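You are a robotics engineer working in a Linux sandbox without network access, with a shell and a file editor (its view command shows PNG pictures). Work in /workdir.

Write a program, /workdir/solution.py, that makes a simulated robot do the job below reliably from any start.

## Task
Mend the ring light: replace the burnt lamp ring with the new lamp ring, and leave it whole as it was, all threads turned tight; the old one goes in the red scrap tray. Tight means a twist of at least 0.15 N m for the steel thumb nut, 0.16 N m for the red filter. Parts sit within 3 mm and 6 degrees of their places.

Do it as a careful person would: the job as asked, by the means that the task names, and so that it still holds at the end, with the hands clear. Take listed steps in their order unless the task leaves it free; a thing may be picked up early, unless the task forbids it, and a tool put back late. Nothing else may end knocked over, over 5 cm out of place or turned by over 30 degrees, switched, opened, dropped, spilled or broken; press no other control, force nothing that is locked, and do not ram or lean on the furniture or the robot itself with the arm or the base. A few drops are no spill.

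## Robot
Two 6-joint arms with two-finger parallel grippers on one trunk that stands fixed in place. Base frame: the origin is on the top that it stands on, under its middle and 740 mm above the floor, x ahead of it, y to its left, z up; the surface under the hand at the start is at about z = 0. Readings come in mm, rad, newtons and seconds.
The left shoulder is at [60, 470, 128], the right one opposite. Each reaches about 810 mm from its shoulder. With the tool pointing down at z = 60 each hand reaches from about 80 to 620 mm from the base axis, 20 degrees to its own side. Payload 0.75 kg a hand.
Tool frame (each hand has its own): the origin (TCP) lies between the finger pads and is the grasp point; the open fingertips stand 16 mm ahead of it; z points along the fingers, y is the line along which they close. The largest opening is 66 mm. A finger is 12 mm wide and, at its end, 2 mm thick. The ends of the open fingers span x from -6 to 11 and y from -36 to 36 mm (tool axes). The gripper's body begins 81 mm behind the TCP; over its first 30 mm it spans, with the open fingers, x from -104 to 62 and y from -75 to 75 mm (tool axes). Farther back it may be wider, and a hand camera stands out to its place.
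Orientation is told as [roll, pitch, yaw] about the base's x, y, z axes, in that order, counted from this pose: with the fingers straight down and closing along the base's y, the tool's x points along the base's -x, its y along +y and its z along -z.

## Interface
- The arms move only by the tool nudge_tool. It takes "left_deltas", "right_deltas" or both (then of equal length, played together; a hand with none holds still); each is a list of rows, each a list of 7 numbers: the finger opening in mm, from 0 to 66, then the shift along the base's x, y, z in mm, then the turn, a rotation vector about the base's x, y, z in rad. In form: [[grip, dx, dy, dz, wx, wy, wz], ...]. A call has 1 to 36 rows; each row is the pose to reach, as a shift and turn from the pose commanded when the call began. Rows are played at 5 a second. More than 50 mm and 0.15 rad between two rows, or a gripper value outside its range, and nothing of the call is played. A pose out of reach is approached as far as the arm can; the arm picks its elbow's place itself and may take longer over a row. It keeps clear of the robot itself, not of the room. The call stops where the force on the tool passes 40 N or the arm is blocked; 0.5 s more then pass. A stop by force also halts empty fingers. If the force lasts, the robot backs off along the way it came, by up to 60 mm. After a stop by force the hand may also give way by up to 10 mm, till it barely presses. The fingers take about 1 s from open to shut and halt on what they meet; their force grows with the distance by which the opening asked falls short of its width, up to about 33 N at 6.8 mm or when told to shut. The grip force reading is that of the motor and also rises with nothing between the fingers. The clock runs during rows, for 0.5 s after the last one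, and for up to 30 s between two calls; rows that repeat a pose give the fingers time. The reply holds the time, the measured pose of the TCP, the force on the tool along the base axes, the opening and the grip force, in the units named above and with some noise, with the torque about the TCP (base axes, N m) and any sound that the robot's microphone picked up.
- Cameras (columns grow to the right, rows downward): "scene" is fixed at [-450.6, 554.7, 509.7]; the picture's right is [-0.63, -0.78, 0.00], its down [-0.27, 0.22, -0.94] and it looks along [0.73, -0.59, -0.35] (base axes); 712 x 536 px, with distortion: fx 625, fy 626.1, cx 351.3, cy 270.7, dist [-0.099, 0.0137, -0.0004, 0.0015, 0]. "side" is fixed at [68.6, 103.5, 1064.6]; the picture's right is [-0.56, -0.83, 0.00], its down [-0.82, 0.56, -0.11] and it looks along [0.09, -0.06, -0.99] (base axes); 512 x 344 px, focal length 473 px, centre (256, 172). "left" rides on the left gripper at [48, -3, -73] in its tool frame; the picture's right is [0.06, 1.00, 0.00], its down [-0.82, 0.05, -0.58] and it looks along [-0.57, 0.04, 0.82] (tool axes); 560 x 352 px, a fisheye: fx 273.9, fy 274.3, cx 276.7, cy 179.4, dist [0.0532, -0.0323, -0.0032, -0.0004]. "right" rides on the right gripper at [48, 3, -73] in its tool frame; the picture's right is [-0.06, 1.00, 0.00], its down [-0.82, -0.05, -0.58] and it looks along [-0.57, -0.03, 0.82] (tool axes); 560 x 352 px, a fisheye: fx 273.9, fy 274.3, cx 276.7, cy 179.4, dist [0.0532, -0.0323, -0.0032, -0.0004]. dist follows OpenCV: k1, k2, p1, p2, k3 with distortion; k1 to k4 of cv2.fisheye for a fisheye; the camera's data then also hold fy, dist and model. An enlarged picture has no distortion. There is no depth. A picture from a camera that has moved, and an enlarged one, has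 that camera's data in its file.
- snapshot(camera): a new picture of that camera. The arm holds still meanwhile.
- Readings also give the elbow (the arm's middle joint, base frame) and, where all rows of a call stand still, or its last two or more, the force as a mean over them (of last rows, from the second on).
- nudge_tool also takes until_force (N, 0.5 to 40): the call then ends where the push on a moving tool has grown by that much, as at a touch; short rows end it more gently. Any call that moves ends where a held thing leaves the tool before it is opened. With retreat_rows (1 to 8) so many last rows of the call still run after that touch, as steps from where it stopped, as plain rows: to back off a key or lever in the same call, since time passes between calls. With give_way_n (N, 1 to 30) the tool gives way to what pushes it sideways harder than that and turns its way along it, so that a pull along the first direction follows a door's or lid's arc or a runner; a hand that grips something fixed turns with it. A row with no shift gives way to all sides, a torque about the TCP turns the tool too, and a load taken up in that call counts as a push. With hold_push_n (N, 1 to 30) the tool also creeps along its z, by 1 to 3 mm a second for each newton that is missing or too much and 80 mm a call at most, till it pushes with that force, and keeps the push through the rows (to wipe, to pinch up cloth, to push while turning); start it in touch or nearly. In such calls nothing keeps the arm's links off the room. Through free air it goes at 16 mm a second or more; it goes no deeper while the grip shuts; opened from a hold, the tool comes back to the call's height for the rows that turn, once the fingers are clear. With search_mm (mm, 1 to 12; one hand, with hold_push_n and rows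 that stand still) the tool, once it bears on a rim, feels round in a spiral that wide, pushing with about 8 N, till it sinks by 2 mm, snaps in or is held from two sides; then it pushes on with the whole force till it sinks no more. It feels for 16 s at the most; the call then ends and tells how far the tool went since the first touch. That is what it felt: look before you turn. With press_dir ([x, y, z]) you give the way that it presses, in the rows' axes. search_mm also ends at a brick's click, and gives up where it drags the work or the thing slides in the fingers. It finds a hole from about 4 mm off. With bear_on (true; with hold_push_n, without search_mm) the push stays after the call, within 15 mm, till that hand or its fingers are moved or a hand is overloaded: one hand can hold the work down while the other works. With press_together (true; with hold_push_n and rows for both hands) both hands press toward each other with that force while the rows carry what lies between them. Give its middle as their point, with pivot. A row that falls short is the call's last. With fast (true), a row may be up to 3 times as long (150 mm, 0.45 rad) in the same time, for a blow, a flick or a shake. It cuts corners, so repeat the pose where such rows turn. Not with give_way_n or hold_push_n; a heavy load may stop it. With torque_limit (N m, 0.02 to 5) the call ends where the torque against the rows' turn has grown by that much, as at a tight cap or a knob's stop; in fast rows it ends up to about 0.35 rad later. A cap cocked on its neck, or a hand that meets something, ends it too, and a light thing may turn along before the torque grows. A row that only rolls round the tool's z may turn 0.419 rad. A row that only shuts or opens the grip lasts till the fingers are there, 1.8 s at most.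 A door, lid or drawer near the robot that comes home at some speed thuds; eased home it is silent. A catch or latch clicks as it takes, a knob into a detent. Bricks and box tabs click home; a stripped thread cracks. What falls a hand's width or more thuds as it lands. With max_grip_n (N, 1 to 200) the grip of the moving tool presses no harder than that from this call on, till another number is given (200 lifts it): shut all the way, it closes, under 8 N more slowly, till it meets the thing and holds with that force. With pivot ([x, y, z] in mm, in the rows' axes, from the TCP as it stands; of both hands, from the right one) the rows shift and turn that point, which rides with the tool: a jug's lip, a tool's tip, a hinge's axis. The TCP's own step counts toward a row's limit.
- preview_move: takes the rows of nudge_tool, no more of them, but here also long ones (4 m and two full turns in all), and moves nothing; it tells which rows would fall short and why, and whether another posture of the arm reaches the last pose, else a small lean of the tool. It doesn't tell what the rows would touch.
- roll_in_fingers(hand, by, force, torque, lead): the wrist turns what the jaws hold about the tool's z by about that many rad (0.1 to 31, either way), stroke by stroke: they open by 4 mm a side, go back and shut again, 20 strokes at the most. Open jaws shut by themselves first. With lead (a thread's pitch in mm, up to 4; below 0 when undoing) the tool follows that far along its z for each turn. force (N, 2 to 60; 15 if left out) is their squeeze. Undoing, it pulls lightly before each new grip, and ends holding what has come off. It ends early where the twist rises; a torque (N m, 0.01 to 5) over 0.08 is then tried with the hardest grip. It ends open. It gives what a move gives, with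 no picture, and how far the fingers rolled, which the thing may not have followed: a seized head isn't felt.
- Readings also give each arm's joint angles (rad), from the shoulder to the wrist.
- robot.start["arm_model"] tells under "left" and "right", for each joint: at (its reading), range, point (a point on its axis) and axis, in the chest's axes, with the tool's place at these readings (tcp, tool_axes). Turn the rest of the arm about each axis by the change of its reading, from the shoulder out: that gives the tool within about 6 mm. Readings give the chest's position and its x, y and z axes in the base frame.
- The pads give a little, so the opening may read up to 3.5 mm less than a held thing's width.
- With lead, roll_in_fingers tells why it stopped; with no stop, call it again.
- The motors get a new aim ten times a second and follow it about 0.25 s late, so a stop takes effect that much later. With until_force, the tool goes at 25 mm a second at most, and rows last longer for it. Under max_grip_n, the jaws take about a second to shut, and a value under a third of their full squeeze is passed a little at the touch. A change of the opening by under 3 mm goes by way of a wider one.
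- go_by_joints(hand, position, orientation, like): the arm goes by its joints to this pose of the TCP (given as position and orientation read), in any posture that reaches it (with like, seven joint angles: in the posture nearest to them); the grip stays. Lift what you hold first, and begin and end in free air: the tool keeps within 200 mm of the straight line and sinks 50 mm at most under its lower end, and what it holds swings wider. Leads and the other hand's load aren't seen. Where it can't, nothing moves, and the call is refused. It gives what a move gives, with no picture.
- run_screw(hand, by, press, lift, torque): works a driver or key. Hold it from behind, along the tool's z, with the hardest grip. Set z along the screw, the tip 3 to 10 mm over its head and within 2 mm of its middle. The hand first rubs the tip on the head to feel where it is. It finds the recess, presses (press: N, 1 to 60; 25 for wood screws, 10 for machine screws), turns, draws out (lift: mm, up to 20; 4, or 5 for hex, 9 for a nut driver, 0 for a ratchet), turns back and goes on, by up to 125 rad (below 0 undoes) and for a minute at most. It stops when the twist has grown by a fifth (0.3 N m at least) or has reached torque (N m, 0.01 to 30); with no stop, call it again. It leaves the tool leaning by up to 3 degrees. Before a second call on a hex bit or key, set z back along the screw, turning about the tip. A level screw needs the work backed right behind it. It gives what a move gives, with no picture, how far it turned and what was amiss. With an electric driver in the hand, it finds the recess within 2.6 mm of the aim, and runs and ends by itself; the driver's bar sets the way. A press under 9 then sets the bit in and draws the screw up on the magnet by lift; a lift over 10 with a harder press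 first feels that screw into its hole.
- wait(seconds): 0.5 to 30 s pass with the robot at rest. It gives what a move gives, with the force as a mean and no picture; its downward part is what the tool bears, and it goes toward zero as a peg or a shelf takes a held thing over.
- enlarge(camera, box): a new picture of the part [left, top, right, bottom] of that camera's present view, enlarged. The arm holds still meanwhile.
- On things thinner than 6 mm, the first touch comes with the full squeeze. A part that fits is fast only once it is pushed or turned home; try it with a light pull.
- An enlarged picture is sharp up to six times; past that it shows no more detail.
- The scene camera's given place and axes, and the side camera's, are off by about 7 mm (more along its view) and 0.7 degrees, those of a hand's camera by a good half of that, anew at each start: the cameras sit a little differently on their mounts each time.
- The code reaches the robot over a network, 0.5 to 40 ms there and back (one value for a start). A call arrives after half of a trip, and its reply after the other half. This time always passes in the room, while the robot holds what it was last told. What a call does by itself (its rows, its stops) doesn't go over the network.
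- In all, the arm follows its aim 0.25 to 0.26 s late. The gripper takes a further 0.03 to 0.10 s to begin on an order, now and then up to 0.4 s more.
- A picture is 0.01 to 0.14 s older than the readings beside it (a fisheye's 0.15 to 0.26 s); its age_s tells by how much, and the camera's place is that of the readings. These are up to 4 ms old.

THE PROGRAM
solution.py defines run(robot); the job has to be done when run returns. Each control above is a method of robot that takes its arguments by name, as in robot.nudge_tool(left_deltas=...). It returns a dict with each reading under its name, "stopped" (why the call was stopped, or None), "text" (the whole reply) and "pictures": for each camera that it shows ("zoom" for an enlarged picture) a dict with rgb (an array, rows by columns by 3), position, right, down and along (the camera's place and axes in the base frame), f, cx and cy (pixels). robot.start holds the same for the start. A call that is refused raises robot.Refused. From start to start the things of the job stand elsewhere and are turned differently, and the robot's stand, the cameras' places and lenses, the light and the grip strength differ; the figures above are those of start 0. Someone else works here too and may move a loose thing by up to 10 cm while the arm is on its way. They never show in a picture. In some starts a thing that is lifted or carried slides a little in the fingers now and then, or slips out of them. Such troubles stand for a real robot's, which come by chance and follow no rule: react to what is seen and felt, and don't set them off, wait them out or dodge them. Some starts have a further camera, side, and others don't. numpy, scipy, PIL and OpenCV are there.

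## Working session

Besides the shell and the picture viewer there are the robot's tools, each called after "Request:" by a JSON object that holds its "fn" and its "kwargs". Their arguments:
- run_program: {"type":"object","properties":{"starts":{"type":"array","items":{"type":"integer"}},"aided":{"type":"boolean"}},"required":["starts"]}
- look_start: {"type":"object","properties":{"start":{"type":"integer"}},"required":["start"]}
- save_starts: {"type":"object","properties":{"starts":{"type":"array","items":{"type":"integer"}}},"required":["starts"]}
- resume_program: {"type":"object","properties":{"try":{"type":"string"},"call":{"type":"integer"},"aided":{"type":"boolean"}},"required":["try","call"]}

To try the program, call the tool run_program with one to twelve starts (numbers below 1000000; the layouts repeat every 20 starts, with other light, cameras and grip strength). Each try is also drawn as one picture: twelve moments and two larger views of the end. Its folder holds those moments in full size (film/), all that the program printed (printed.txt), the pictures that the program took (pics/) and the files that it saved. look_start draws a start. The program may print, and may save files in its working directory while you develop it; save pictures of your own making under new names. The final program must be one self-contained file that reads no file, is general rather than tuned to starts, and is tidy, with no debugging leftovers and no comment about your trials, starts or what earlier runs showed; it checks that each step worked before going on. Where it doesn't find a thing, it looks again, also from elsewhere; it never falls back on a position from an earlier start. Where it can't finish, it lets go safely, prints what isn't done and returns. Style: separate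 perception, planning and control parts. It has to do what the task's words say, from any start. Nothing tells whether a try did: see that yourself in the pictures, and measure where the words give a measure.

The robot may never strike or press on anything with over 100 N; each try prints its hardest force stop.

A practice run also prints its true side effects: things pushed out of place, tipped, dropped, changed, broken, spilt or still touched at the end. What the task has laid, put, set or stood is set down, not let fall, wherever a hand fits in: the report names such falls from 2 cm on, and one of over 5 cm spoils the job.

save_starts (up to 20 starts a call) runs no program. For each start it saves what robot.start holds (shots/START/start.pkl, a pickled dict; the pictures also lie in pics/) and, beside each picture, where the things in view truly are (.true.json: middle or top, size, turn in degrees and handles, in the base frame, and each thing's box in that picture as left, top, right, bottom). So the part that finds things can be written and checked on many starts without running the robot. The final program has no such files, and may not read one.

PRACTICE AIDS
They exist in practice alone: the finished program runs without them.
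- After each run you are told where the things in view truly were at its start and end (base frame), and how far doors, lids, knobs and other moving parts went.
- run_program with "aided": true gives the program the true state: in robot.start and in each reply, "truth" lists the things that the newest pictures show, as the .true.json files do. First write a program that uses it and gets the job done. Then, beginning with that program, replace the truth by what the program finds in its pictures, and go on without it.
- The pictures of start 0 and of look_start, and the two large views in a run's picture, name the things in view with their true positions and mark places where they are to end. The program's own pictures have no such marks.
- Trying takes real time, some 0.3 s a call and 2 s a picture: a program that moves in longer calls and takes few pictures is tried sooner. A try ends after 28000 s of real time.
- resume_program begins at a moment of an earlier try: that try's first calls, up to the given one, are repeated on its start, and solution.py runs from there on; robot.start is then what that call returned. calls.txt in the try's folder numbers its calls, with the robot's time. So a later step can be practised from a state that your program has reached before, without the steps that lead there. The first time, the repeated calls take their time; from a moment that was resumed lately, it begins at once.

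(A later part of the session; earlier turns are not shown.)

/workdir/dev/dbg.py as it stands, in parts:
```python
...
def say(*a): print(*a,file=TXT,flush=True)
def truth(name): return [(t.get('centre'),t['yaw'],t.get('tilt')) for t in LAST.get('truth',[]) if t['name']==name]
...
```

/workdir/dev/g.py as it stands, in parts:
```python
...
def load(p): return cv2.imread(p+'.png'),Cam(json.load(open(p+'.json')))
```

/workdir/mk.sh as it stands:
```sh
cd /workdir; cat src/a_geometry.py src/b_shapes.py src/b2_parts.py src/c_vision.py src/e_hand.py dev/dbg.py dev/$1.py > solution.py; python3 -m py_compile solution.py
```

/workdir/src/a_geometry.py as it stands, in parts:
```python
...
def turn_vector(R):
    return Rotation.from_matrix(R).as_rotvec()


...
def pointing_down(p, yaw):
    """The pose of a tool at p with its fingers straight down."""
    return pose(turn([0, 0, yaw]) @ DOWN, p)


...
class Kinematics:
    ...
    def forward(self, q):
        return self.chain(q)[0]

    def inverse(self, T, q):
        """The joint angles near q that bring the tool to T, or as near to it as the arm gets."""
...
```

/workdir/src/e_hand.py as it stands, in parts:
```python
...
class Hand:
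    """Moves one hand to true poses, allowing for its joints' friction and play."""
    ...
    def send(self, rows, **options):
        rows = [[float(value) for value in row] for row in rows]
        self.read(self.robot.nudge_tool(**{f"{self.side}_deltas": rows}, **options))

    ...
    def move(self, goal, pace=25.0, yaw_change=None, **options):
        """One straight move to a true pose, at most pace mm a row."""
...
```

```bash
cd /workdir; cat src/c_vision.py src/e_hand.py
```

```text
# ======================================================================================
# Perception
# ======================================================================================

class View:
    """A picture with its camera's data."""

    def __init__(self, picture):
        self.rgb = np.ascontiguousarray(picture["rgb"])
        self.focal = np.array([picture["f"], picture.get("fy", picture["f"])])
        self.centre = np.array([picture["cx"], picture["cy"]])
        self.model, self.dist = picture.get("model"), picture.get("dist")
        axes = orthonormal([picture["right"], picture["down"], picture["along"]])
        self.camera = pose(axes, picture["position"])
        self.tone = cv2.GaussianBlur(16 * np.sqrt(self.rgb.astype(np.float32) + 8), (0, 0), 0.8)

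    def project(self, Q):
        """The pixels of points given in the camera's frame."""
        if self.model == "fisheye":
            r = np.maximum(np.hypot(Q[:, 0], Q[:, 1]), 1e-9)
            a = np.minimum(np.arctan2(r, Q[:, 2]), 1.3)
            bent = a * (1 + sum(k * a ** (2 * i + 2) for i, k in enumerate(self.dist)))
            return Q[:, :2] * (bent / r)[:, None] * self.focal + self.centre
        flat = Q[:, :2] / np.maximum(Q[:, 2:], 1)
        if self.model is not None:
            r2 = np.minimum((flat ** 2).sum(1, keepdims=True), 1.5)
            flat = flat * (1 + self.dist[0] * r2 + self.dist[1] * r2 ** 2)
        return flat * self.focal + self.centre

    def shows(self, Q, border=4):
        """Which of these points (camera frame) fall within the picture."""
        u = self.project(Q)
        size = np.array(self.rgb.shape[1::-1])
        ahead = Q[:, 2] > np.maximum(5, 0.56 * np.linalg.norm(Q, axis=1))
        return ahead & (u > border).all(1) & (u < size - 1 - border).all(1)

    def edge_peaks(self, pixels, normals, reach):
        """Where, and how strongly, the picture changes along a normal through each pixel."""
        offsets = np.arange(-reach - 2.0, reach + 2.5)
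        tangents = np.c_[-normals[:, 1], normals[:, 0]]
        profile = 0
        for beside in (-2, 0, 2):
            at = (pixels + beside * tangents)[:, None] + offsets[:, None] * normals[:, None]
            profile = profile + cv2.remap(self.tone, at.astype(np.float32), None, cv2.INTER_LINEAR,
                                          borderMode=cv2.BORDER_REPLICATE) / 3
        slope = np.linalg.norm(profile[:, 2:] - profile[:, :-2], axis=2) / 2
        before, here, after = slope[:, :-2], slope[:, 1:-1], slope[:, 2:]
        peak = (here > before) & (here >= after)
        fraction = 0.5 * (before - after) / np.minimum(before - 2 * here + after, -1e-6)
        return offsets[2:-2] + np.where(peak, fraction, 0), np.where(peak, here, 0)


def hidden(points, eye, planes):
    """Which points a convex solid hides from an eye."""
    a = points @ planes[:, :3].T + planes[:, 3]
    b = planes[:, :3] @ eye + planes[:, 3]
    with np.errstate(divide="ignore", invalid="ignore"):
        crossing = a / (a - b)
    enter = np.where(a > b, crossing, -np.inf).max(1)
    leave = np.where(a < b, crossing, np.inf).min(1)
    return (np.maximum(enter, 0.004) < np.minimum(leave, 1)) & ~((a > 0) & (b > 0)).any(1)


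def screens(solids, T):
    """The solids of a thing at T (camera frame), as planes that may hide other things."""
    return [solid.planes @ inv(T) for solid in solids]


def visible_edges(view, solids, T, blockers, step):
    """Edge points of a thing at T (camera frame) that the view shows, with directions and weights."""
    eye = inv(T)[:3, 3]
    found = [(i, *solid.edges(eye, step)) for i, solid in enumerate(solids) if solid.weight]
    owner = np.concatenate([np.full(len(points), i) for i, points, _ in found])
    P, D = (np.concatenate([entry[k] for entry in found]) for k in (1, 2))
    Q = apply(T, P)
    seen = view.shows(Q)
    for i, solid in enumerate(solids):
        others = np.flatnonzero(seen & (owner != i))
        seen[others[hidden(P[others], eye, solid.planes)]] = False
    for planes in blockers:
        rest = np.flatnonzero(seen)
        seen[rest[hidden(Q[rest], np.zeros(3), planes)]] = False
    return P[seen], D[seen], np.array([solid.weight for solid in solids])[owner[seen]]


@dataclass
class Fit:
    """A thing's pose in a camera's frame, the share of its edges found, and the pose's weight."""

    T: np.ndarray
    score: float = 0.0
    information: np.ndarray = None

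    def whitener(self, floor):
        covariance = np.linalg.inv(self.information) + np.diag(floor ** 2)
        return np.linalg.cholesky(np.linalg.inv(covariance)).T


FINE = (3, 2, 1.3, 1)
NEAR = (10, 7, 5) + FINE
FAR = (25, 16) + NEAR


def fit_edges(view, solids, expected, sigma, blockers=(), scales=NEAR, pivot=(0, 0, 0),
              start=None, step=2.0):
    """Draws a model onto the picture's edges, from coarse to fine scales (in pixels)."""
    T = expected if start is None else start
    pivot, prior = np.array(pivot, float), np.diag(1 / sigma ** 2)
    for scale in scales:
        P, D, weights = visible_edges(view, solids, T, blockers, step)
        if len(P) < 12:
            return Fit(T)
        Q = apply(T, P)
        pixels = view.project(Q)
        along = view.project(Q + 0.2 * D @ T[:3, :3].T) - pixels
        length = np.maximum(np.linalg.norm(along, axis=1), 1e-9)
        normals = np.c_[along[:, 1], -along[:, 0]] / length[:, None]
        weights = weights * np.minimum(1, length / 0.2 * Q[:, 2] / view.focal[0])
        offsets, slope = view.edge_peaks(pixels, normals, int(2.5 * scale + 1))
        rank = slope / np.maximum(slope.max(1, keepdims=True), 1e-6)
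        strength = slope ** 2 / (slope ** 2 + 25) * np.sqrt(np.minimum(1, rank + 0.05))
        for _ in range(4):
            Q = apply(T, P)
            misses = offsets - ((view.project(Q) - pixels) * normals).sum(1, keepdims=True)
            likely = strength * np.exp(-0.5 * (misses / scale) ** 2)
            total = likely.sum(1)
            residual = (likely * misses).sum(1) / np.maximum(total, 1e-9)
            w = weights * total / (total + 0.15) / (4 * scale ** 2)
            n = normals * view.focal
            pull = np.c_[n, -(n * Q[:, :2]).sum(1) / Q[:, 2]] / Q[:, 2:] @ T[:3, :3]
            J = np.c_[np.cross(P - pivot, pull), pull]
            H = (J.T * w) @ J + prior
            x = np.linalg.solve(H, J.T @ (w * residual) - prior @ gap(expected, T, pivot))
            T = T @ twist(x, pivot)
    return Fit(T, float(likely.max(1) @ weights / weights.sum()), H)


def search_edges(view, solids, expected, sigma, blockers=(), pivot=(0, 0, 0), tries=8, step=2.0):
    """The best of several fits, begun from poses scattered about the expected one."""
    pivot, dice = np.array(pivot, float), np.random.default_rng(0)
    fits = []
    for k in range(tries):
        start = expected @ twist(dice.normal(size=6) * sigma * 0.7 * (k > 1), pivot)
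        scales = (FAR if k % 2 else NEAR)[:-2]
        fits.append(fit_edges(view, solids, expected, sigma, blockers, scales, pivot, start, 1.5 * step))
    best = max(fits, key=lambda fit: fit.score - 0.004 * np.sum((gap(expected, fit.T, pivot) / sigma) ** 2))
    return fit_edges(view, solids, expected, sigma, blockers, FINE[1:], pivot, best.T, step)


class Calibration:
    """Learns from pictures where a hand truly is for given joint readings.

    Its unknowns are the joints' zero errors, the camera's seat on the hand and a shift of the
    whole arm. What they leave unexplained in the last picture is kept as a local correction.
    """

    PRIOR = np.r_[np.full(6, 0.04), spread(0.4, 4), np.full(3, 10.0)]
    PIVOT = np.array([0.0, 0.0, 100.0])

    def __init__(self, arm, mount):
        self.arm, self.nominal_mount = arm, mount
        self.x = np.zeros(15)
        self.fingers, self.sightings, self.local = None, [], np.eye(4)

    @property
    def mount(self):
        return self.nominal_mount @ twist(self.x[6:12])

    def modelled(self, q, x=None):
        x = self.x if x is None else x
        return shift(*x[12:]) @ self.arm.forward(q + x[:6])

    def tool(self, q):
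        return self.local @ self.modelled(q)

    def joints(self, T, near):
        goal = shift(*-self.x[12:]) @ inv(self.local) @ T
        return self.arm.inverse(goal, near + self.x[:6]) - self.x[:6]

    def add_fingers(self, fit):
        self.fingers = fit.T, fit.whitener(spread(0.6, 0.1))
        self.solve()

    def add_sighting(self, q, fit, place):
        """Takes in that a thing whose place is known was seen at joint angles q."""
        if all(abs(q - old[0]).max() > 0.06 for old in self.sightings):
            self.sightings.append((q, fit.T, fit.whitener(spread(0.2, 0.8)), place))
            self.solve()
        self.local = place @ inv(fit.T) @ inv(self.modelled(q) @ self.mount)

    def solve(self):
        def residuals(x):
            mount = self.nominal_mount @ twist(x[6:12])
            rows = [x / self.PRIOR]
            if self.fingers:
                rows.append(self.fingers[1] @ gap(self.fingers[0], inv(mount)))
            for q, seen, whitener, place in self.sightings:
                rows.append(whitener @ gap(seen, inv(self.modelled(q, x) @ mount) @ place, self.PIVOT))
            return np.concatenate(rows)

        self.x = least_squares(residuals, self.x, x_scale=self.PRIOR, loss="soft_l1", f_scale=2.5,
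                               max_nfev=12).x


# ======================================================================================
# Control: one hand
# ======================================================================================

class Hand:
    """Moves one hand to true poses, allowing for its joints' friction and play."""

    STICTION = np.radians([0.12, 0.6, 0.45, 0.2, 0.25, 0.12])   # a joint trails its aim by this
    PLAY = np.radians([0.1, 0.05, 0.05, 0.14, 0.06, 0.07])      # a link trails its motor by this
    SLIGHT = np.radians([0.02, 0.03, 0.03, 0.08, 0.08, 0.1])    # not worth a move
    CLOSE_UP = [137, 0, 417, 280]

    def __init__(self, robot, side):
        self.robot, self.side = robot, side
        self.arm = Kinematics(robot.start, side)
        self.motors, self.slack = None, np.zeros(6)
        self.opening = WIDEST
        self.read(robot.start)
        mount = inv(self.reading) @ View(robot.start["pictures"][side]).camera
        self.calibration = Calibration(self.arm, mount)

    def read(self, reply):
        def get(name):
            return np.array(reply[f"{self.side}_{name}"], float)

        R = Rotation.from_euler("xyz", get("orientation")).as_matrix() @ DOWN
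        self.reading = pose(R, get("position"))
        self.track(self.arm.inverse(self.reading, get("joint angles")[Kinematics.JOINTS]))
        self.width, self.force, self.moment = float(get("width")), get("contact_force"), get("moment")
        self.stopped = reply.get("stopped")

    def track(self, motors):
        if self.motors is not None:
            self.slack = np.clip(self.slack - (motors - self.motors), -self.PLAY, self.PLAY)
        self.motors = motors

    @property
    def joints(self):
        return self.motors + self.slack

    @property
    def tool(self):
        return self.calibration.tool(self.joints)

    @property
    def position(self):
        return self.tool[:3, 3]

    @property
    def camera(self):
        return self.tool @ self.calibration.mount

    def picture(self, close=True):
        """A picture from the hand's camera: enlarged about the fingertips, or its whole view."""
        if close:
            view = View(self.robot.enlarge(camera=self.side, box=self.CLOSE_UP)["pictures"]["zoom"])
        else:
            view = View(self.robot.snapshot(camera=self.side)["pictures"][self.side])
        self.track(self.arm.inverse(view.camera @ inv(self.calibration.nominal_mount), self.motors))
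        view.camera = self.camera
        view.fingers = [planes @ self.calibration.mount for planes in finger_hulls(self.width)]
        return view

    def play(self, aims, **options):
        """Plays rows that lead through these motor angles, in as many calls as they need."""
        base = self.arm.forward(self.motors)
        for first in range(0, len(aims), 36):
            poses = [self.arm.forward(q) for q in aims[first:first + 36]]
            rows = [[self.opening, *(T[:3, 3] - base[:3, 3]), *turn_vector(T[:3, :3] @ base[:3, :3].T)]
                    for T in poses]
            self.send(rows, **options)
            if self.stopped:
                return
            base = poses[-1]

    def send(self, rows, **options):
        rows = [[float(value) for value in row] for row in rows]
        self.read(self.robot.nudge_tool(**{f"{self.side}_deltas": rows}, **options))

    def follow(self, poses, **options):
        """Leads the tool through closely spaced true poses, and leaves the joints relaxed."""
        aims, links, ways = [], self.joints, np.zeros(6)
        for T in poses:
            following = self.calibration.joints(T, links)
            moving = abs(following - links) * math.sqrt(len(poses)) > self.SLIGHT
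            ways = np.where(moving, np.sign(following - links), ways)
            links = following
            motors = np.where(ways != 0, links + ways * self.PLAY, links - self.slack)
            aims.append(motors + ways * self.STICTION)
        self.play(aims + [aims[-1], motors], **options)

    def move(self, goal, pace=25.0, yaw_change=None, **options):
        """One straight move to a true pose, at most pace mm a row."""
        start = self.tool
        if yaw_change is None:
            yaw_change = wrap(yaw_of(goal) - yaw_of(start))
        lean = turn_vector((turn(UP * yaw_change) @ start[:3, :3]).T @ goal[:3, :3])
        way = goal[:3, 3] - start[:3, 3]
        count = math.ceil(max(1, np.linalg.norm(way) / pace, (abs(yaw_change) + np.linalg.norm(lean)) / 0.12))
        self.follow([pose(turn(UP * yaw_change * t) @ start[:3, :3] @ turn(lean * t), start[:3, 3] + way * t)
                     for t in np.arange(1, count + 1) / count], **options)

    def settle(self, goal, within=0.6, pace=25.0, tries=5):
        """Moves to a true pose and corrects what the readings show to be left over."""
        for _ in range(tries):
            self.move(goal, pace)
            error = gap(goal, self.tool)
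            if self.stopped:
                return False
            if np.linalg.norm(error[3:]) < within and np.linalg.norm(error[:3]) < 0.012 * within:
                return True
        return False

    def nudge(self, way, rows=1, rest=0, **options):
        """Shifts the aim by a plain step, whether or not the hand can follow."""
        steps = [[self.opening, *np.multiply(way, (i + 1) / rows), 0, 0, 0] for i in range(rows)]
        self.send(steps + steps[-1:] * rest, **options)

    def jaws(self, opening, **options):
        self.opening = float(np.clip(opening, 0, WIDEST))
        self.nudge((0, 0, 0), rest=1, **options)
```

```bash
cd /workdir; cat dev/dbg.py dev/e2.py
```

```text
import pickle
np.set_printoptions(precision=2,suppress=True,linewidth=170)
TXT=open('log.txt','w'); LAST={}
def say(*a): print(*a,file=TXT,flush=True)
def truth(name): return [(t.get('centre'),t['yaw'],t.get('tilt')) for t in LAST.get('truth',[]) if t['name']==name]
_read=Hand.read
def _r(self,reply):
    _read(self,reply); LAST.update(reply)
    if reply.get('stopped'): say('STOPPED',reply['stopped'])
    for l in reply['text'].split('\n'):
        if l.startswith(('sound','heard')) or 'sound' in l: say('SOUND',l)
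Hand.read=_r
def draw(view,solids,T,blockers=(),im=None,col=(0,255,0)):
    if im is None: im=view.rgb[...,::-1].copy()
    P=visible_edges(view,solids,T,blockers,1.5)[0]
    for u in view.project(apply(T,P)): cv2.circle(im,tuple(np.round(u).astype(int)),0,col,-1)
    return im
def scene(robot,p,half=60):
    P=robot.start['pictures']['scene']; q=np.array(p)-P['position']
    u=P['cx']+P['f']*q@P['right']/(q@P['along']); v=P['cy']+P['f']*q@P['down']/(q@P['along'])
    r=robot.enlarge(camera='scene',box=[int(u-half),int(v-half*.75),int(u+half),int(v+half*.75)]); LAST['truth']=r.get('truth',[]); return r
LOG=[]
class X:
  def __init__(s,robot):
    s.robot=robot; LAST.update(robot.start); c=np.array(truth('red filter')[0][0]); c[2]=0; s.c=c; s.W=pose(None,c)
    s.parts=list_parts(); s.on=s.parts[:8]
  def look(s,h,wide=False,held=None,tag=''):
    v=h.picture(); S=light_solids(s.on); T0=inv(v.camera)@s.W; bl=list(v.fingers)
    if held: bl+=screens(held[0].solids(),inv(h.calibration.mount)@held[1])
    if wide: f=search_edges(v,S,T0,spread(4,10),bl,Calibration.PIVOT,tries=24)
    else: f=fit_edges(v,S,T0,spread(.5,3),bl,pivot=Calibration.PIVOT)
    h.calibration.add_sighting(h.joints,f,s.W)
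    LOG.append(dict(rgb=v.rgb,f=v.focal,c=v.centre,T=f.T,M=h.calibration.mount,on=[p.name for p in s.on],width=h.width,truth=LAST.get('truth'),tag=tag,W=s.W,held=held and (held[0].name,held[1])))
    say('look %.2f'%f.score,'innov',gap(T0,f.T,Calibration.PIVOT)*[57,57,57,1,1,1],'tcp',h.position-s.c,'tilt',np.degrees(h.tool[:2,2]))
    return v
  def go(s,h,p,yaw,within=.6,pace=25):
    G=pointing_down(p,yaw); t=LAST['t']; ok=h.settle(G,within,pace); say('  go',ok,'%.1f'%(LAST['t']-t),gap(G,h.tool)*[57,57,57,1,1,1])
  def st(s,h,n,p=None): say('    ',h.position-(s.c if p is None else p),'yaw %.0f'%np.degrees(yaw_of(h.tool)),'w',h.width,'F',h.force,'M',h.moment,truth(n))
  def spin(s,h,a,dz,per=.35,**k):
    n=math.ceil(abs(a)/per); ax=-h.reading[:3,2]
    h.send([[h.opening,0,0,dz*(i+1)/n,*(ax*a*(i+1)/n)] for i in range(n)],**k)
  def unscrew(s,h,part,y0,sweep,N):
    seat=s.c+part.seat; p=seat+UP*(part.hold+TIP); ecc=-.7*heading(y0)*-1
    s.go(h,p+UP*25,y0,2); h.jaws(part.width+8); s.look(h); s.go(h,p+UP*12+ecc,y0,.8); s.look(h); s.go(h,p+ecc,y0,pace=5); s.look(h)
    s.on=[q for q in s.on if q is not part]; tot=0
    for k in range(10):
        h.jaws(0); s.st(h,N,p); s.spin(h,sweep,sweep/6.28); tot+=sweep; s.st(h,N,p); z=h.position[2]
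        h.nudge((0,0,7),rows=2,rest=1); s.st(h,N,p)
        if h.position[2]-z>1.8: break
        h.nudge((0,0,-7)); h.jaws(part.width+8); s.spin(h,-sweep,0); s.go(h,p+ecc+UP*tot/6.28,y0)
        s.look(h,held=(part,inv(h.tool)@pose(None,seat+UP*tot/6.28)))
        s.go(h,p+ecc+UP*tot/6.28,y0)
    h.nudge((0,0,-3))
    return inv(h.tool)@pose(None,h.position-UP*(part.hold+TIP))
  def away(s,h,part,grip,spot,N):
    yaw=yaw_of(h.tool); p=h.position; p[2]=165; h.move(pointing_down(p,yaw),pace=6); s.look(h,held=(part,grip),tag='held'); s.st(h,N); scene(s.robot,s.c+[0,0,120],50)
    s.go(h,[*spot,165],yaw,5); s.go(h,[*spot,TIP+part.hold+12],yaw,2); s.st(h,N,np.zeros(3)); h.move(pointing_down([*spot,TIP+part.hold-5],yaw),pace=4); s.st(h,N,np.zeros(3))
    h.nudge((0,0,3)); h.jaws(min(66,part.width+14)); s.st(h,N,np.zeros(3)); s.go(h,[*spot,60],yaw,5)
    v=h.picture(); LOG.append(dict(rgb=v.rgb,f=v.focal,c=v.centre,T=inv(v.camera)@shift(*spot,0),M=h.calibration.mount,width=h.width,truth=LAST.get('truth'),tag='table',part=part.name))
    s.go(h,[*spot,165],yaw,8); s.st(h,N)
  def lift(s,h,part,yaw,N):
    seat=s.c+part.seat; p=seat+UP*(part.hold+TIP)+3*heading(yaw); h.jaws(64)
    s.go(h,[*p[:2],165],yaw,2); s.look(h); s.go(h,p+UP*14,yaw,.8,pace=12); s.look(h); s.go(h,p,yaw,pace=5); s.look(h); s.go(h,p,yaw,pace=5); h.jaws(0); s.st(h,N,p)
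    s.on=[q for q in s.on if q is not part]
    return inv(h.tool)@pose(None,seat)
  def setup(s):
    robot=s.robot; c=s.c; L=Hand(robot,'left'); R=Hand(robot,'right')
    s.go(R,[280,-440,260],.5,20); s.go(L,[200,250,200],0,20)
    v=L.picture(); f=fit_edges(v,finger_edges(L.width),inv(L.calibration.mount),spread(.4,4),scales=FAR); L.calibration.add_fingers(f); say(f.score,L.calibration.x[6:12])
    s.go(L,c+[-40,0,200],0,5); s.look(L,True)
    s.go(L,c+[0,60,180],-1.57,5); s.look(L,True)
    s.go(L,c+[-50,50,170],-.8,5); s.look(L)
    return L
def run(robot):
  try:
    s=X(robot); L=s.setup(); P=s.parts; r=math.radians
    g=s.unscrew(L,P[7],r(-150),r(120),'red filter'); s.away(L,P[7],g,(200,200),'red filter')
    s.go(L,s.c+[0,43,170],r(-170),5); g=s.unscrew(L,P[5],r(-170),r(180),'steel thumb nut'); s.away(L,P[5],g,(260,220),'steel thumb nut')
    s.go(L,s.c+[0,-43,170],r(-170),5); g=s.unscrew(L,P[6],r(-170),r(180),'steel thumb nut'); s.away(L,P[6],g,(320,220),'steel thumb nut')
    for i,spot,N in((4,(120,260),'lamp clamp'),(3,(230,290),'polariser ring'),(2,(310,290),'diffuser ring'),(1,(230,370),'reflector ring'),(0,(310,370),'burnt lamp ring')):
        g=s.lift(L,P[i],r(-90),N); s.away(L,P[i],g,spot,N)
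    L.jaws(66)
    for d,y in(([-60,0,170],0),([-90,0,150],0),([0,90,160],-90),([-50,50,170],-45),([0,0,170],-90),([0,0,160],-45)):
        s.go(L,s.c+d,r(y),4); s.look(L,tag='bare')
    s.go(L,[250,330,200],r(-90),9); scene(robot,s.c+[0,0,90],45); scene(robot,[250,280,0],130)
  finally:
    pickle.dump(LOG,open('log.pkl','wb'))
```

```bash
cd /workdir; cat dev/h1.py; sed -n 200,215p runs/008_start0/log.txt | cut -c1-160; grep -n STOPPED runs/008_start0/log.txt | head -20; head -30 runs/008_start0/calls.txt | cut -c1-220
```

```text
from scipy.optimize import least_squares
class Wire:
    weight=1.; planes=np.array([[0,0,0,1.]])
    def __init__(s,segs): s.segs=np.array(segs,float)
    def edges(s,eye,step):
        P=[];D=[]
        for a,b in s.segs:
            L=np.linalg.norm(b-a); t=np.linspace(.1,.9,max(4,int(2*L/step))); P.append(a+(b-a)*t[:,None]); D.append(np.tile((b-a)/L,(len(t),1)))
        P=np.concatenate(P); return P,np.concatenate(D),np.zeros(len(P),int)
def finger_wire(w):
    G=[[(8.5,-.18,16),(-1.4,-.18,16.1)],[(-1.6,-.15,15.7),(-14.5,3.43,-19.6)],[(8.63,1.9,15.1),(15.8,17.37,-20.4)]]
    return [Wire([[(x,s*(w/2+y),z) for x,y,z in g] for g in G for s in(1,-1)])]
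def light(parts):
    S=[box(44.3,59.4,0,8),box(22.1,22.1,7,57,weight=0.5,foot=False),box(19.7,35.6,7,34.6,weight=0.5,foot=False),lozenge(26,14,10,52.8,57,62)]
    for y in (-43,43): S+=[Round((0,y),5.9,62,109,foot=False)]
    for x in(-1,1):
        for y in(-1,1): S.append(Round((x*33.1,y*48.1),4.15,7,8.5,foot=False))
    if 'clamp' in parts: S.append(lozenge(26,14,10,52.9,109,117))
    for n,a,b in(('burnt',62,74),('gold',76,88),('white',88,98),('blue',98,108)):
        if n in parts: S.append(Round((0,0),25.7,a,b,foot=False))
    if 'filter' in parts: S.append(Round((0,0),17.35,117,131.1,foot=False))
    else: S.append(Round((0,0),12,62,125,weight=0))
    for n,y in(('nutL',43),('nutR',-43)):
        if n in parts: S.append(Round((0,y),11.4,122.2,132.6,bore=3.6))
    return S
def gap(A,B,piv=(0,0,0)):
    E=inv(A)@B; return np.r_[turn_vector(E[:3,:3]),apply(E,piv)-piv]
def bump(x): return pose(turn(x[:3]),x[3:])
def down(p,yaw): return pose(turn([0,0,yaw])@DOWN,p)
LOG=[]; TXT=open('log.txt','w')
np.set_printoptions(precision=2,suppress=True,linewidth=170)
def say(*a): print(*a,file=TXT,flush=True)
class Hand:
    def __init__(s,robot,side,W):
        s.robot=robot; s.side=side; s.K=Kin(robot.start,side); s.W=W; s.take(robot.start)
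        s.M0=inv(s.read)@View(robot.start['pictures'][side]).T; s.x=np.zeros(12); s.obs=[]; s.fobs=None; s.corr=np.eye(4); s.grip=66; s.dirs=np.zeros(6)
    @property
    def M(s): return s.M0@bump(s.x[6:])
    def take(s,r):
        s.r=r; s.read=tool_read(r,s.side); s.q=s.K.ik(s.read,np.array(r[s.side+'_joint angles'])[[0,1,3,4,5,6]]); s.width=r[s.side+'_width']; s.F=np.array(r[s.side+'_contact_force'])
        if r.get('stopped'): say('STOPPED',r['stopped'])
        return r
    @property
    def T(s): return s.corr@s.K.fk(s.q+s.x[:6])
    def shot(s,box=[137,0,417,280]):
        v=View(s.robot.enlarge(camera=s.side,box=box)['pictures']['zoom']); v.q=s.K.ik(v.T@inv(s.M0),s.q); return v
    def solve(s):
        def res(x):
            M=s.M0@bump(x[6:]); r=[x[:6]/.04,x[6:9]/.007,x[9:]/4]
            if s.fobs: r.append(s.fobs[1]@gap(s.fobs[0],inv(M)))
            for q,T,L in s.obs: r.append(L@gap(T,inv(s.K.fk(q+x[:6])@M)@s.W,np.array([0,0,100.])))
            return np.concatenate(r)
        s.x=least_squares(res,s.x,x_scale=np.r_[[.01]*9,1,1,1]).x
    def fingers(s):
        v=s.shot(); T,sc,I=fit(v,finger_wire(s.width),inv(s.M0),[.007]*3+[4]*3,scales=(25,18,12,8,5,3,2,1.3,1,1),pivot=(0,0,0),full=True)
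        s.fobs=(T,np.linalg.cholesky(np.linalg.inv(np.linalg.inv(I['H'])+np.diag([.01]*3+[.1]*3)**2)).T); s.solve(); say('fingers',sc,s.x[6:])
    def look(s,parts,wide=False,block=()):
        v=s.shot(); S=light(parts); bl=[p@s.M for p in list(fingers(s.width))+list(block)]; piv=np.array([0,0,100.])
        F=s.K.fk(v.q+s.x[:6]); T0=inv(F@s.M)@s.W; T=T0
        if wide:
            best=(0,0)
            for k in range(30):
                x=np.random.randn(6)*[.04,.04,.04,7,7,4]*(k>0); R=turn(x[:3])
                c=fit(v,S,T0,[.1,.1,.1,20,20,20],bl,scales=(25,15,8,5,3,2),start=T0@pose(R,piv-R@piv+x[3:]),pivot=piv,step=4)
                if c[1]>best[1]: best=c
            T=best[0]
        T,sc,I=fit(v,S,T0,[.1]*3+[20]*3 if wide else [.008]*3+[3]*3,bl,pivot=piv,start=T,full=True,scales=(3,2,1.3,1) if wide else (10,7,5,3,2,1.3,1))
        s.obs.append((v.q,T,np.linalg.cholesky(np.linalg.inv(np.linalg.inv(I['H'])+np.diag([.004]*3+[1.2]*3)**2)).T)); s.solve()
        s.corr=s.W@inv(T)@inv(s.K.fk(v.q+s.x[:6])@s.M)
        LOG.append(dict(rgb=v.rgb,f=v.f,c=v.c,Tc=v.T,T=T,M=s.M,parts=list(parts),width=s.width,truth=s.r.get('truth')))
        say('look %.2f'%sc,'innov',gap(T0,T,piv)*[57,57,57,1,1,1],'tcp',s.T[:3,3]-s.W[:3,3],'tilt',np.degrees(s.T[:2,2]))
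        return v,T
    def rows(s,d,w,step=30,hold=0):
        n=max(1,math.ceil(np.linalg.norm(d)/step),math.ceil(np.linalg.norm(w)/0.14))
        rows=[[float(x) for x in[s.grip,*(d*(i+1)/n),*(w*(i+1)/n)]] for i in range(n)]; return rows+[rows[-1]]*hold
    def send(s,rows,**k): return s.take(s.robot.nudge_tool(**{s.side+'_deltas':rows},**k))
    def step(s,T,step=30,comp=0.,**k):
        q=s.K.ik(inv(s.corr)@T,s.q+s.x[:6])-s.x[:6]; dq=q-s.q
        band=np.radians([.3,1.4,1.,.45,.6,.3]); small=np.radians([.04,.06,.06,.15,.15,.15])
        want=np.where(abs(dq)>small,np.sign(dq),s.dirs); extra=comp*band*(want-s.dirs)/2; s.dirs=want
        G=s.K.fk(q+extra)
        return s.send(s.rows(G[:3,3]-s.read[:3,3],turn_vector(G[:3,:3]@s.read[:3,:3].T),step),**k)
    def go(s,T,tol=1.,n=6,step=30,**k):
        for i in range(n):
            s.step(T,step,comp=.6,**k); e=s.T[:3,3]-T[:3,3]; a=np.degrees(turn_vector(s.T[:3,:3]@T[:3,:3].T))
            if s.r['stopped'] or (np.linalg.norm(e)<tol and np.linalg.norm(a)<max(.5,tol/2)): break
        say('  go',i+1,e,a,s.F)
    def jaw(s,g,n=5,**k):
        s.grip=g; s.send(s.rows(np.zeros(3),np.zeros(3),hold=n),**k); say('  jaw',g,s.width,s.r[s.side+'_grip_force'])
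def truth(r,name): return [(t.get('centre'),t['yaw'],t.get('tilt')) for t in r.get('truth',[]) if t['name']==name]
ALL=['burnt','gold','white','blue','clamp','filter','nutL','nutR']
def scene(robot,p,half=60):
    P=robot.start['pictures']['scene']; q=np.array(p)-P['position']
    u=P['cx']+P['f']*q@P['right']/(q@P['along']); v=P['cy']+P['f']*q@P['down']/(q@P['along'])
    r=robot.enlarge(camera='scene',box=[int(u-half),int(v-half*.75),int(u+half),int(v+half*.75)]); return r
def short(r): return ' | '.join(l for l in r['text'].split('\n') if not l.startswith(('right_','chest','left_joint','left_elbow','left joints')))
  go False 5.7 [ 0.15  0.01 -0.2   0.82 -1.11  1.09]
look 0.78 innov [ 0.07 -0.08 -0.02  0.25  0.47 -0.98] tcp [  0.58 -42.27 144.55] tilt [-0.07  0.01]
  go True 3.6 [-0.06 -0.05 -0.03 -0.49  0.18 -0.04]
     [-0.32 -0.04  4.6 ] yaw -170 w 22.3 F [-2.3  3.8  0.2] M [ 0.01 -0.12  0.01] [([260.0, 123.0, 130.0], -97.0, 0), ([260.0, 37.0, 129.0], 84.0, 0)]
     [-0.39 -0.45  6.06] yaw 9 w 22.3 F [-3.1  5.8 -1.1] M [-0.29 -0.1  -0.04] [([260.0, 123.0, 130.0], -97.0, 0), ([260.0, 37.0, 130.0], -97.0, 0)]
     [-0.55 -0.54  6.1 ] yaw 9 w 22.3 F [-2.7  4.4 -7.7] M [-0.38 -0.22 -0.02] [([260.0, 123.0, 130.0], -97.0, 0), ([260.0, 37.0, 130.0], -97.0, 0)]
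  go False 5.7 [-0.21  0.21  0.02  0.79  0.6  -2.41]
look 0.78 innov [-0.15 -0.02  0.04  0.86 -0.44 -0.52] tcp [ -0.6  -43.39 148.01] tilt [ 0.25 -0.05]
  go False 5.9 [ 0.36 -0.17  0.12 -0.78 -0.8   2.87]
look 0.78 innov [ 0.05  0.29  0.03 -1.19  0.3  -0.21] tcp [ -0.12 -44.02 163.98] tilt [ 0.25 -0.12]
     [ -0.12 -44.02 163.98] yaw -170 w 32.0 F [ 2.2 -5.5  1.2] M [0.19 0.04 0.01] [([260.0, 123.0, 130.0], -97.0, 0), ([260.0, 37.0, 130.0], -97.0, 0)]
  go True 4.0 [ 0.1   0.06  0.34 -0.66 -2.   -0.83]
  go True 4.4 [ 0.06 -0.17 -0.14 -0.72 -0.94  0.37]
     [319.13 220.8   34.63] yaw -170 w 32.0 F [-0.9  0.6 -1. ] M [0.   0.11 0.  ] [([260.0, 123.0, 130.0], -97.0, 0), ([260.0, 37.0, 130.0], -97.0, 0)]
     [320.   219.08  17.57] yaw -170 w 32.0 F [ 3.4 -1.6 -0.5] M [0.07 0.11 0.  ] [([260.0, 123.0, 130.0], -97.0, 0), ([260.0, 37.0, 130.0], -97.0, 0)]
     [319.77 219.3   17.52] yaw -170 w 38.6 F [ 2.5 -1.3 -2.3] M [-0.14 -0.06  0.04] [([260.0, 123.0, 130.0], -97.0, 0), ([260.0, 37.0, 130.0], -97.0, 0)]
227:STOPPED stopped in row 6 (left hand): the held thing left the tool; the commanded pose is now the measured one
233:STOPPED stopped in row 6 (left hand): the force on the tool passed its limit at 59 N (the readings are from after the stop); the commanded pose is now the measured one
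247:STOPPED stopped in row 8 (left hand): the held thing left the tool; the commanded pose is now the measured one
251:STOPPED stopped in row 3 (left hand): the force on the tool passed its limit at 46 N (the readings are from after the stop); the commanded pose is now the measured one
254:STOPPED stopped in row 3 (left hand): the force on the tool passed its limit at 46 N (the readings are from after the stop); the commanded pose is now the measured one
268:STOPPED stopped in row 7 (left hand): the force on the tool passed its limit at 50 N (the readings are from after the stop); the commanded pose is now the measured one
271:STOPPED stopped in row 3 (left hand): the force on the tool passed its limit at 44 N (the readings are from after the stop); the commanded pose is now the measured one
273:STOPPED stopped in row 4 (left hand): the force on the tool passed its limit at 43 N (the readings are from after the stop); the commanded pose is now the measured one
276:STOPPED stopped in row 25 (left hand): the held thing left the tool; the commanded pose is now the measured one
290:STOPPED stopped in row 9 (left hand): the force on the tool passed its limit at 43 N (the readings are from after the stop); the commanded pose is now the measured one
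293:STOPPED stopped in row 4 (left hand): the held thing left the tool; the commanded pose is now the measured one
295:STOPPED stopped in row 2 (left hand): the force on the tool passed its limit at 49 N (the readings are from after the stop); the commanded pose is now the measured one
298:STOPPED stopped in row 3 (left hand): the force on the tool passed its limit at 61 N (the readings are from after the stop); the commanded pose is now the measured one
312:STOPPED stopped in row 9 (left hand): the force on the tool passed its limit at 55 N (the readings are from after the stop); the commanded pose is now the measured one
315:STOPPED stopped in row 4 (left hand): the held thing left the tool; the commanded pose is now the measured one
317:STOPPED stopped in row 3 (left hand): the force on the tool passed its limit at 52 N (the readings are from after the stop); the commanded pose is now the measured one
320:STOPPED stopped in row 5 (left hand): the force on the tool passed its limit at 54 N (the readings are from after the stop); the commanded pose is now the measured one
1 4.2 s nudge_tool
2 6.3 s nudge_tool
3 6.3 s enlarge
4 8.8 s nudge_tool
5 8.9 s enlarge
6 16.4 s nudge_tool
7 16.5 s enlarge
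8 22.9 s nudge_tool
9 22.9 s enlarge
10 27.4 s nudge_tool
11 28.5 s nudge_tool
12 29.7 s nudge_tool
13 30.8 s nudge_tool
14 30.8 s enlarge
15 32.4 s nudge_tool
16 33.5 s nudge_tool
17 34.7 s nudge_tool
18 35.8 s nudge_tool
19 36.9 s nudge_tool
20 37.0 s enlarge
21 38.7 s nudge_tool
22 39.8 s nudge_tool
23 40.9 s nudge_tool
24 42.1 s nudge_tool
25 43.2 s nudge_tool
26 43.2 s enlarge
27 44.7 s nudge_tool
28 46.5 s nudge_tool
29 47.6 s nudge_tool
30 48.3 s nudge_tool
```

```bash
cd /workdir; for r in runs/*; do echo $r; ls $r | tr '\n' ' '; echo; done; python3 -c "
import pickle
s=pickle.load(open('shots/0/start.pkl','rb'))
print(s.keys()); print(s['text'][:1500]); print(s['arm_model']['left']['range'])"
```

```text
runs/002_start0
calls.txt film film.png pics printed.txt solution.py 
runs/003_start6
calls.txt film film.png pics printed.txt solution.py 
runs/004_start0
calls.txt film film.png log.pkl pics printed.txt solution.py 
runs/005_start0
calls.txt film film.png log.pkl pics printed.txt solution.py 
runs/006_start0
calls.txt film film.png log.pkl log.txt pics printed.txt solution.py 
runs/007_start0
calls.txt film film.png log.pkl log.txt pics printed.txt solution.py 
runs/008_start0
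calls.txt film film.png log.pkl log.txt pics printed.txt solution.py 
dict_keys(['stopped', 'text', 't', 'left_position', 'left_orientation', 'left_contact_force', 'left_moment', 'left_width', 'left_grip_force', 'left_joint angles', 'left_elbow', 'right_position', 'right_orientation', 'right_contact_force', 'right_moment', 'right_width', 'right_grip_force', 'right_joint angles', 'right_elbow', 'chest position', 'chest axes', 'pictures', 'arm_model'])
t: 0.0
left_position: [300.9, 185.3, 282.5]
left_orientation: [0.009, 0.009, -0.003]
left_contact_force: [0.7, -0.2, 0.0]
left_moment: [-0.05, 0.02, 0.0]
left_width: 66.1
left_grip_force: 0.1
left_joint angles: [0.867, 0.073, 0.0, 1.297, 0.002, 1.784, 0.864]
left_elbow: [111.6, 409.4, 423.6]
right_position: [280.8, -68.0, 281.2]
right_orientation: [-0.012, 0.009, 0.005]
right_contact_force: [0.4, 0.0, -0.4]
right_moment: [-0.04, 0.0, 0.01]
right_width: 66.1
right_grip_force: 0.0
right_joint angles: [1.068, 0.436, 0.0, 0.771, 0.002, 1.95, 1.063]
right_elbow: [147.4, -310.6, 372.5]
chest position: [-0.0, -0.1, 128.1]
chest axes: [[1.0, 0.0004, 0.0], [-0.0004, 1.0, 0.0], [0.0, 0.0, 1.0]]
[[-3.05433, 3.05433], [-1.81514, 1.22173], [0.0, 0.0], [0.03491, 3.10669], [-3.05433, 3.05433], [-1.8326, 2.19911], [-3.05433, 3.05433]]
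```

```bash
cd /workdir; cat > dev/e3.py <<'EOF'
import time
def run(robot):
  LOG=[]; t0=time.time()
  try:
    LAST.update(robot.start); c=np.array(truth('red filter')[0][0]); c[2]=0
    L=Hand(robot,'left'); R=Hand(robot,'right'); rng=np.random.default_rng(1)
    R.move(pointing_down([280,-440,260],.5))
    aim=L.reading.copy(); K=L.arm
    def to(qs,**k):
        nonlocal aim
        Ts=[K.forward(q) for q in qs]
        L.send([[66,*(T[:3,3]-aim[:3,3]),*turn_vector(T[:3,:3]@aim[:3,:3].T)] for T in Ts],**k); aim=Ts[-1]
        LOG.append(dict(qs=np.array(qs),q=L.motors.copy(),t=LAST['t'],F=L.force,M=L.moment))
    qa=L.motors.copy()
    for p,yaw in((c+[0,0,200],-1.57),(np.array([200,330,60]),-1.0)):
        G=pointing_down(p,yaw); q0=K.inverse(G,qa)
        to([qa+(q0-qa)*(i+1)/25 for i in range(25)]); band=np.radians([.3,1.5,1.1,.45,.6,.3])
        for k in range(70):
            qa=q0+band*rng.uniform(-1,1,6)*(1.0 if k%2 else .7); n=[1,1,2,4,8][k%5]
            to([qa]*n)
            if k%7==0: to([qa]*3)
  finally:
    pickle.dump(LOG,open('log.pkl','wb')); say(t0,time.time())
EOF
sh mk.sh e3
```

```text
(no output)
```

Request:
{"fn": "run_program", "kwargs": {"starts": [0,1,2], "aided": true}}

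```text
start 0: the program ran to its end; ended at 201 s after 163 calls; force stops 0; side effects: none; picture: runs/009_start0/film.png
truly, at the start (base frame, mm): lamp ring middle [128.0, 112.0, 7.0], turned 10.0 degrees; reflector ring middle [260.0, 80.0, 82.0], turned -90.0 degrees; diffuser ring middle [260.0, 80.0, 93.0], turned -90.0 degrees; polariser ring middle [260.0, 80.0, 103.0], turned -90.0 degrees; lamp clamp middle [260.0, 80.0, 113.0], turned -90.0 degrees; steel thumb nut middle [260.0, 123.0, 125.0], turned -90.0 degrees; steel thumb nut middle [260.0, 37.0, 125.0], turned -90.0 degrees; red filter middle [260.0, 80.0, 124.0], turned -90.0 degrees; burnt lamp ring middle [260.0, 80.0, 69.0], turned -90.0 degrees; red scrap tray top [230.0, -220.0, 4.0], turned -90.0 degrees; ring light leaflet middle [505.0, 198.0, 133.0], turned -80.0 degrees; scrap tray middle [230.0, -220.0, 14.0], turned -90.0 degrees
truly, at the end (base frame, mm): lamp ring middle [128.0, 112.0, 7.0], turned 10.0 degrees; reflector ring middle [260.0, 80.0, 82.0], turned -90.0 degrees; diffuser ring middle [260.0, 80.0, 93.0], turned -90.0 degrees; polariser ring middle [260.0, 80.0, 103.0], turned -90.0 degrees; lamp clamp middle [260.0, 80.0, 113.0], turned -90.0 degrees; steel thumb nut middle [260.0, 123.0, 125.0], turned -90.0 degrees; steel thumb nut middle [260.0, 37.0, 125.0], turned -90.0 degrees; red filter middle [260.0, 80.0, 124.0], turned -90.0 degrees; burnt lamp ring middle [260.0, 80.0, 69.0], turned -90.0 degrees; red scrap tray top [230.0, -220.0, 4.0], turned -90.0 degrees; ring light leaflet middle [505.0, 198.0, 133.0], turned -80.0 degrees; scrap tray middle [230.0, -220.0, 14.0], turned -90.0 degrees; pen pot middle [600.0, -420.0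, 49.0], turned -90.0 degrees; notebook middle [550.0, 540.0, 7.0], turned -82.0 degrees

start 1: the program ran to its end; ended at 199 s after 163 calls; force stops 0; side effects: none; picture: runs/009_start1/film.png
truly, at the start (base frame, mm): lamp ring middle [226.0, -146.0, 7.0], turned -85.0 degrees; reflector ring middle [260.0, 30.0, 82.0], turned -90.0 degrees; diffuser ring middle [260.0, 30.0, 93.0], turned -90.0 degrees; polariser ring middle [260.0, 30.0, 103.0], turned -90.0 degrees; lamp clamp middle [260.0, 30.0, 113.0], turned -90.0 degrees; steel thumb nut middle [260.0, 73.0, 125.0], turned -90.0 degrees; steel thumb nut middle [260.0, -13.0, 125.0], turned -90.0 degrees; red filter middle [260.0, 30.0, 124.0], turned -90.0 degrees; burnt lamp ring middle [260.0, 30.0, 69.0], turned -90.0 degrees; red scrap tray top [230.0, -270.0, 4.0], turned -90.0 degrees; ring light leaflet middle [443.0, 60.0, 133.0], turned -97.0 degrees; scrap tray middle [230.0, -270.0, 14.0], turned -90.0 degrees
truly, at the end (base frame, mm): lamp ring middle [226.0, -146.0, 7.0], turned -85.0 degrees; reflector ring middle [260.0, 30.0, 82.0], turned -90.0 degrees; diffuser ring middle [260.0, 30.0, 93.0], turned -90.0 degrees; polariser ring middle [260.0, 30.0, 103.0], turned -90.0 degrees; lamp clamp middle [260.0, 30.0, 113.0], turned -90.0 degrees; steel thumb nut middle [260.0, 73.0, 125.0], turned -90.0 degrees; steel thumb nut middle [260.0, -13.0, 125.0], turned -90.0 degrees; red filter middle [260.0, 30.0, 124.0], turned -90.0 degrees; burnt lamp ring middle [260.0, 30.0, 69.0], turned -90.0 degrees; red scrap tray top [230.0, -270.0, 4.0], turned -90.0 degrees; scrap tray middle [230.0, -270.0, 14.0], turned -90.0 degrees; ring light leaflet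 middle [443.0, 60.0, 133.0], turned -97.0 degrees; pen pot middle [600.0, -470.0, 49.0], turned -90.0 degrees; notebook middle [550.0, 490.0, 7.0], turned -82.0 degrees

start 2: the program ran to its end; ended at 203 s after 163 calls; force stops 0; side effects: none; picture: runs/009_start2/film.png
truly, at the start (base frame, mm): lamp ring middle [162.0, 93.0, 7.0], turned 175.0 degrees; reflector ring middle [310.0, 30.0, 82.0], turned -90.0 degrees; diffuser ring middle [310.0, 30.0, 93.0], turned -90.0 degrees; polariser ring middle [310.0, 30.0, 103.0], turned -90.0 degrees; lamp clamp middle [310.0, 30.0, 113.0], turned -90.0 degrees; steel thumb nut middle [310.0, 73.0, 125.0], turned -90.0 degrees; steel thumb nut middle [310.0, -13.0, 125.0], turned -90.0 degrees; red filter middle [310.0, 30.0, 124.0], turned -90.0 degrees; burnt lamp ring middle [310.0, 30.0, 69.0], turned -90.0 degrees; red scrap tray top [339.0, -130.0, 4.0], turned 67.0 degrees; scrap tray middle [339.0, -130.0, 14.0], turned 67.0 degrees; ring light leaflet middle [601.0, 69.0, 133.0], turned -95.0 degrees
truly, at the end (base frame, mm): lamp ring middle [162.0, 93.0, 7.0], turned 175.0 degrees; reflector ring middle [310.0, 30.0, 82.0], turned -90.0 degrees; diffuser ring middle [310.0, 30.0, 93.0], turned -90.0 degrees; polariser ring middle [310.0, 30.0, 103.0], turned -90.0 degrees; lamp clamp middle [310.0, 30.0, 113.0], turned -90.0 degrees; steel thumb nut middle [310.0, 73.0, 125.0], turned -90.0 degrees; steel thumb nut middle [310.0, -13.0, 125.0], turned -90.0 degrees; red filter middle [310.0, 30.0, 124.0], turned -90.0 degrees; burnt lamp ring middle [310.0, 30.0, 69.0], turned -90.0 degrees; red scrap tray top [339.0, -130.0, 4.0], turned 67.0 degrees; scrap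 tray middle [339.0, -130.0, 14.0], turned 67.0 degrees; pen pot middle [650.0, -470.0, 49.0], turned -90.0 degrees; notebook middle [600.0, 490.0, 7.0], turned -82.0 degrees
```

```bash
cd /workdir; tail -n1 runs/009*/log.txt runs/01*/log.txt; tail -n1 runs/009*/calls.txt
```

```text
==> runs/009_start0/log.txt <==
1797876096.3276641 1797876255.7708826

==> runs/009_start1/log.txt <==
1797876089.2608042 1797876237.1709704

==> runs/009_start2/log.txt <==
1797876095.6723795 1797876247.722435
==> runs/009_start0/calls.txt <==
163 201.0 s nudge_tool

==> runs/009_start1/calls.txt <==
163 199.4 s nudge_tool

==> runs/009_start2/calls.txt <==
163 203.4 s nudge_tooltail: cannot open 'runs/01*/log.txt' for reading: No such file or directory
```

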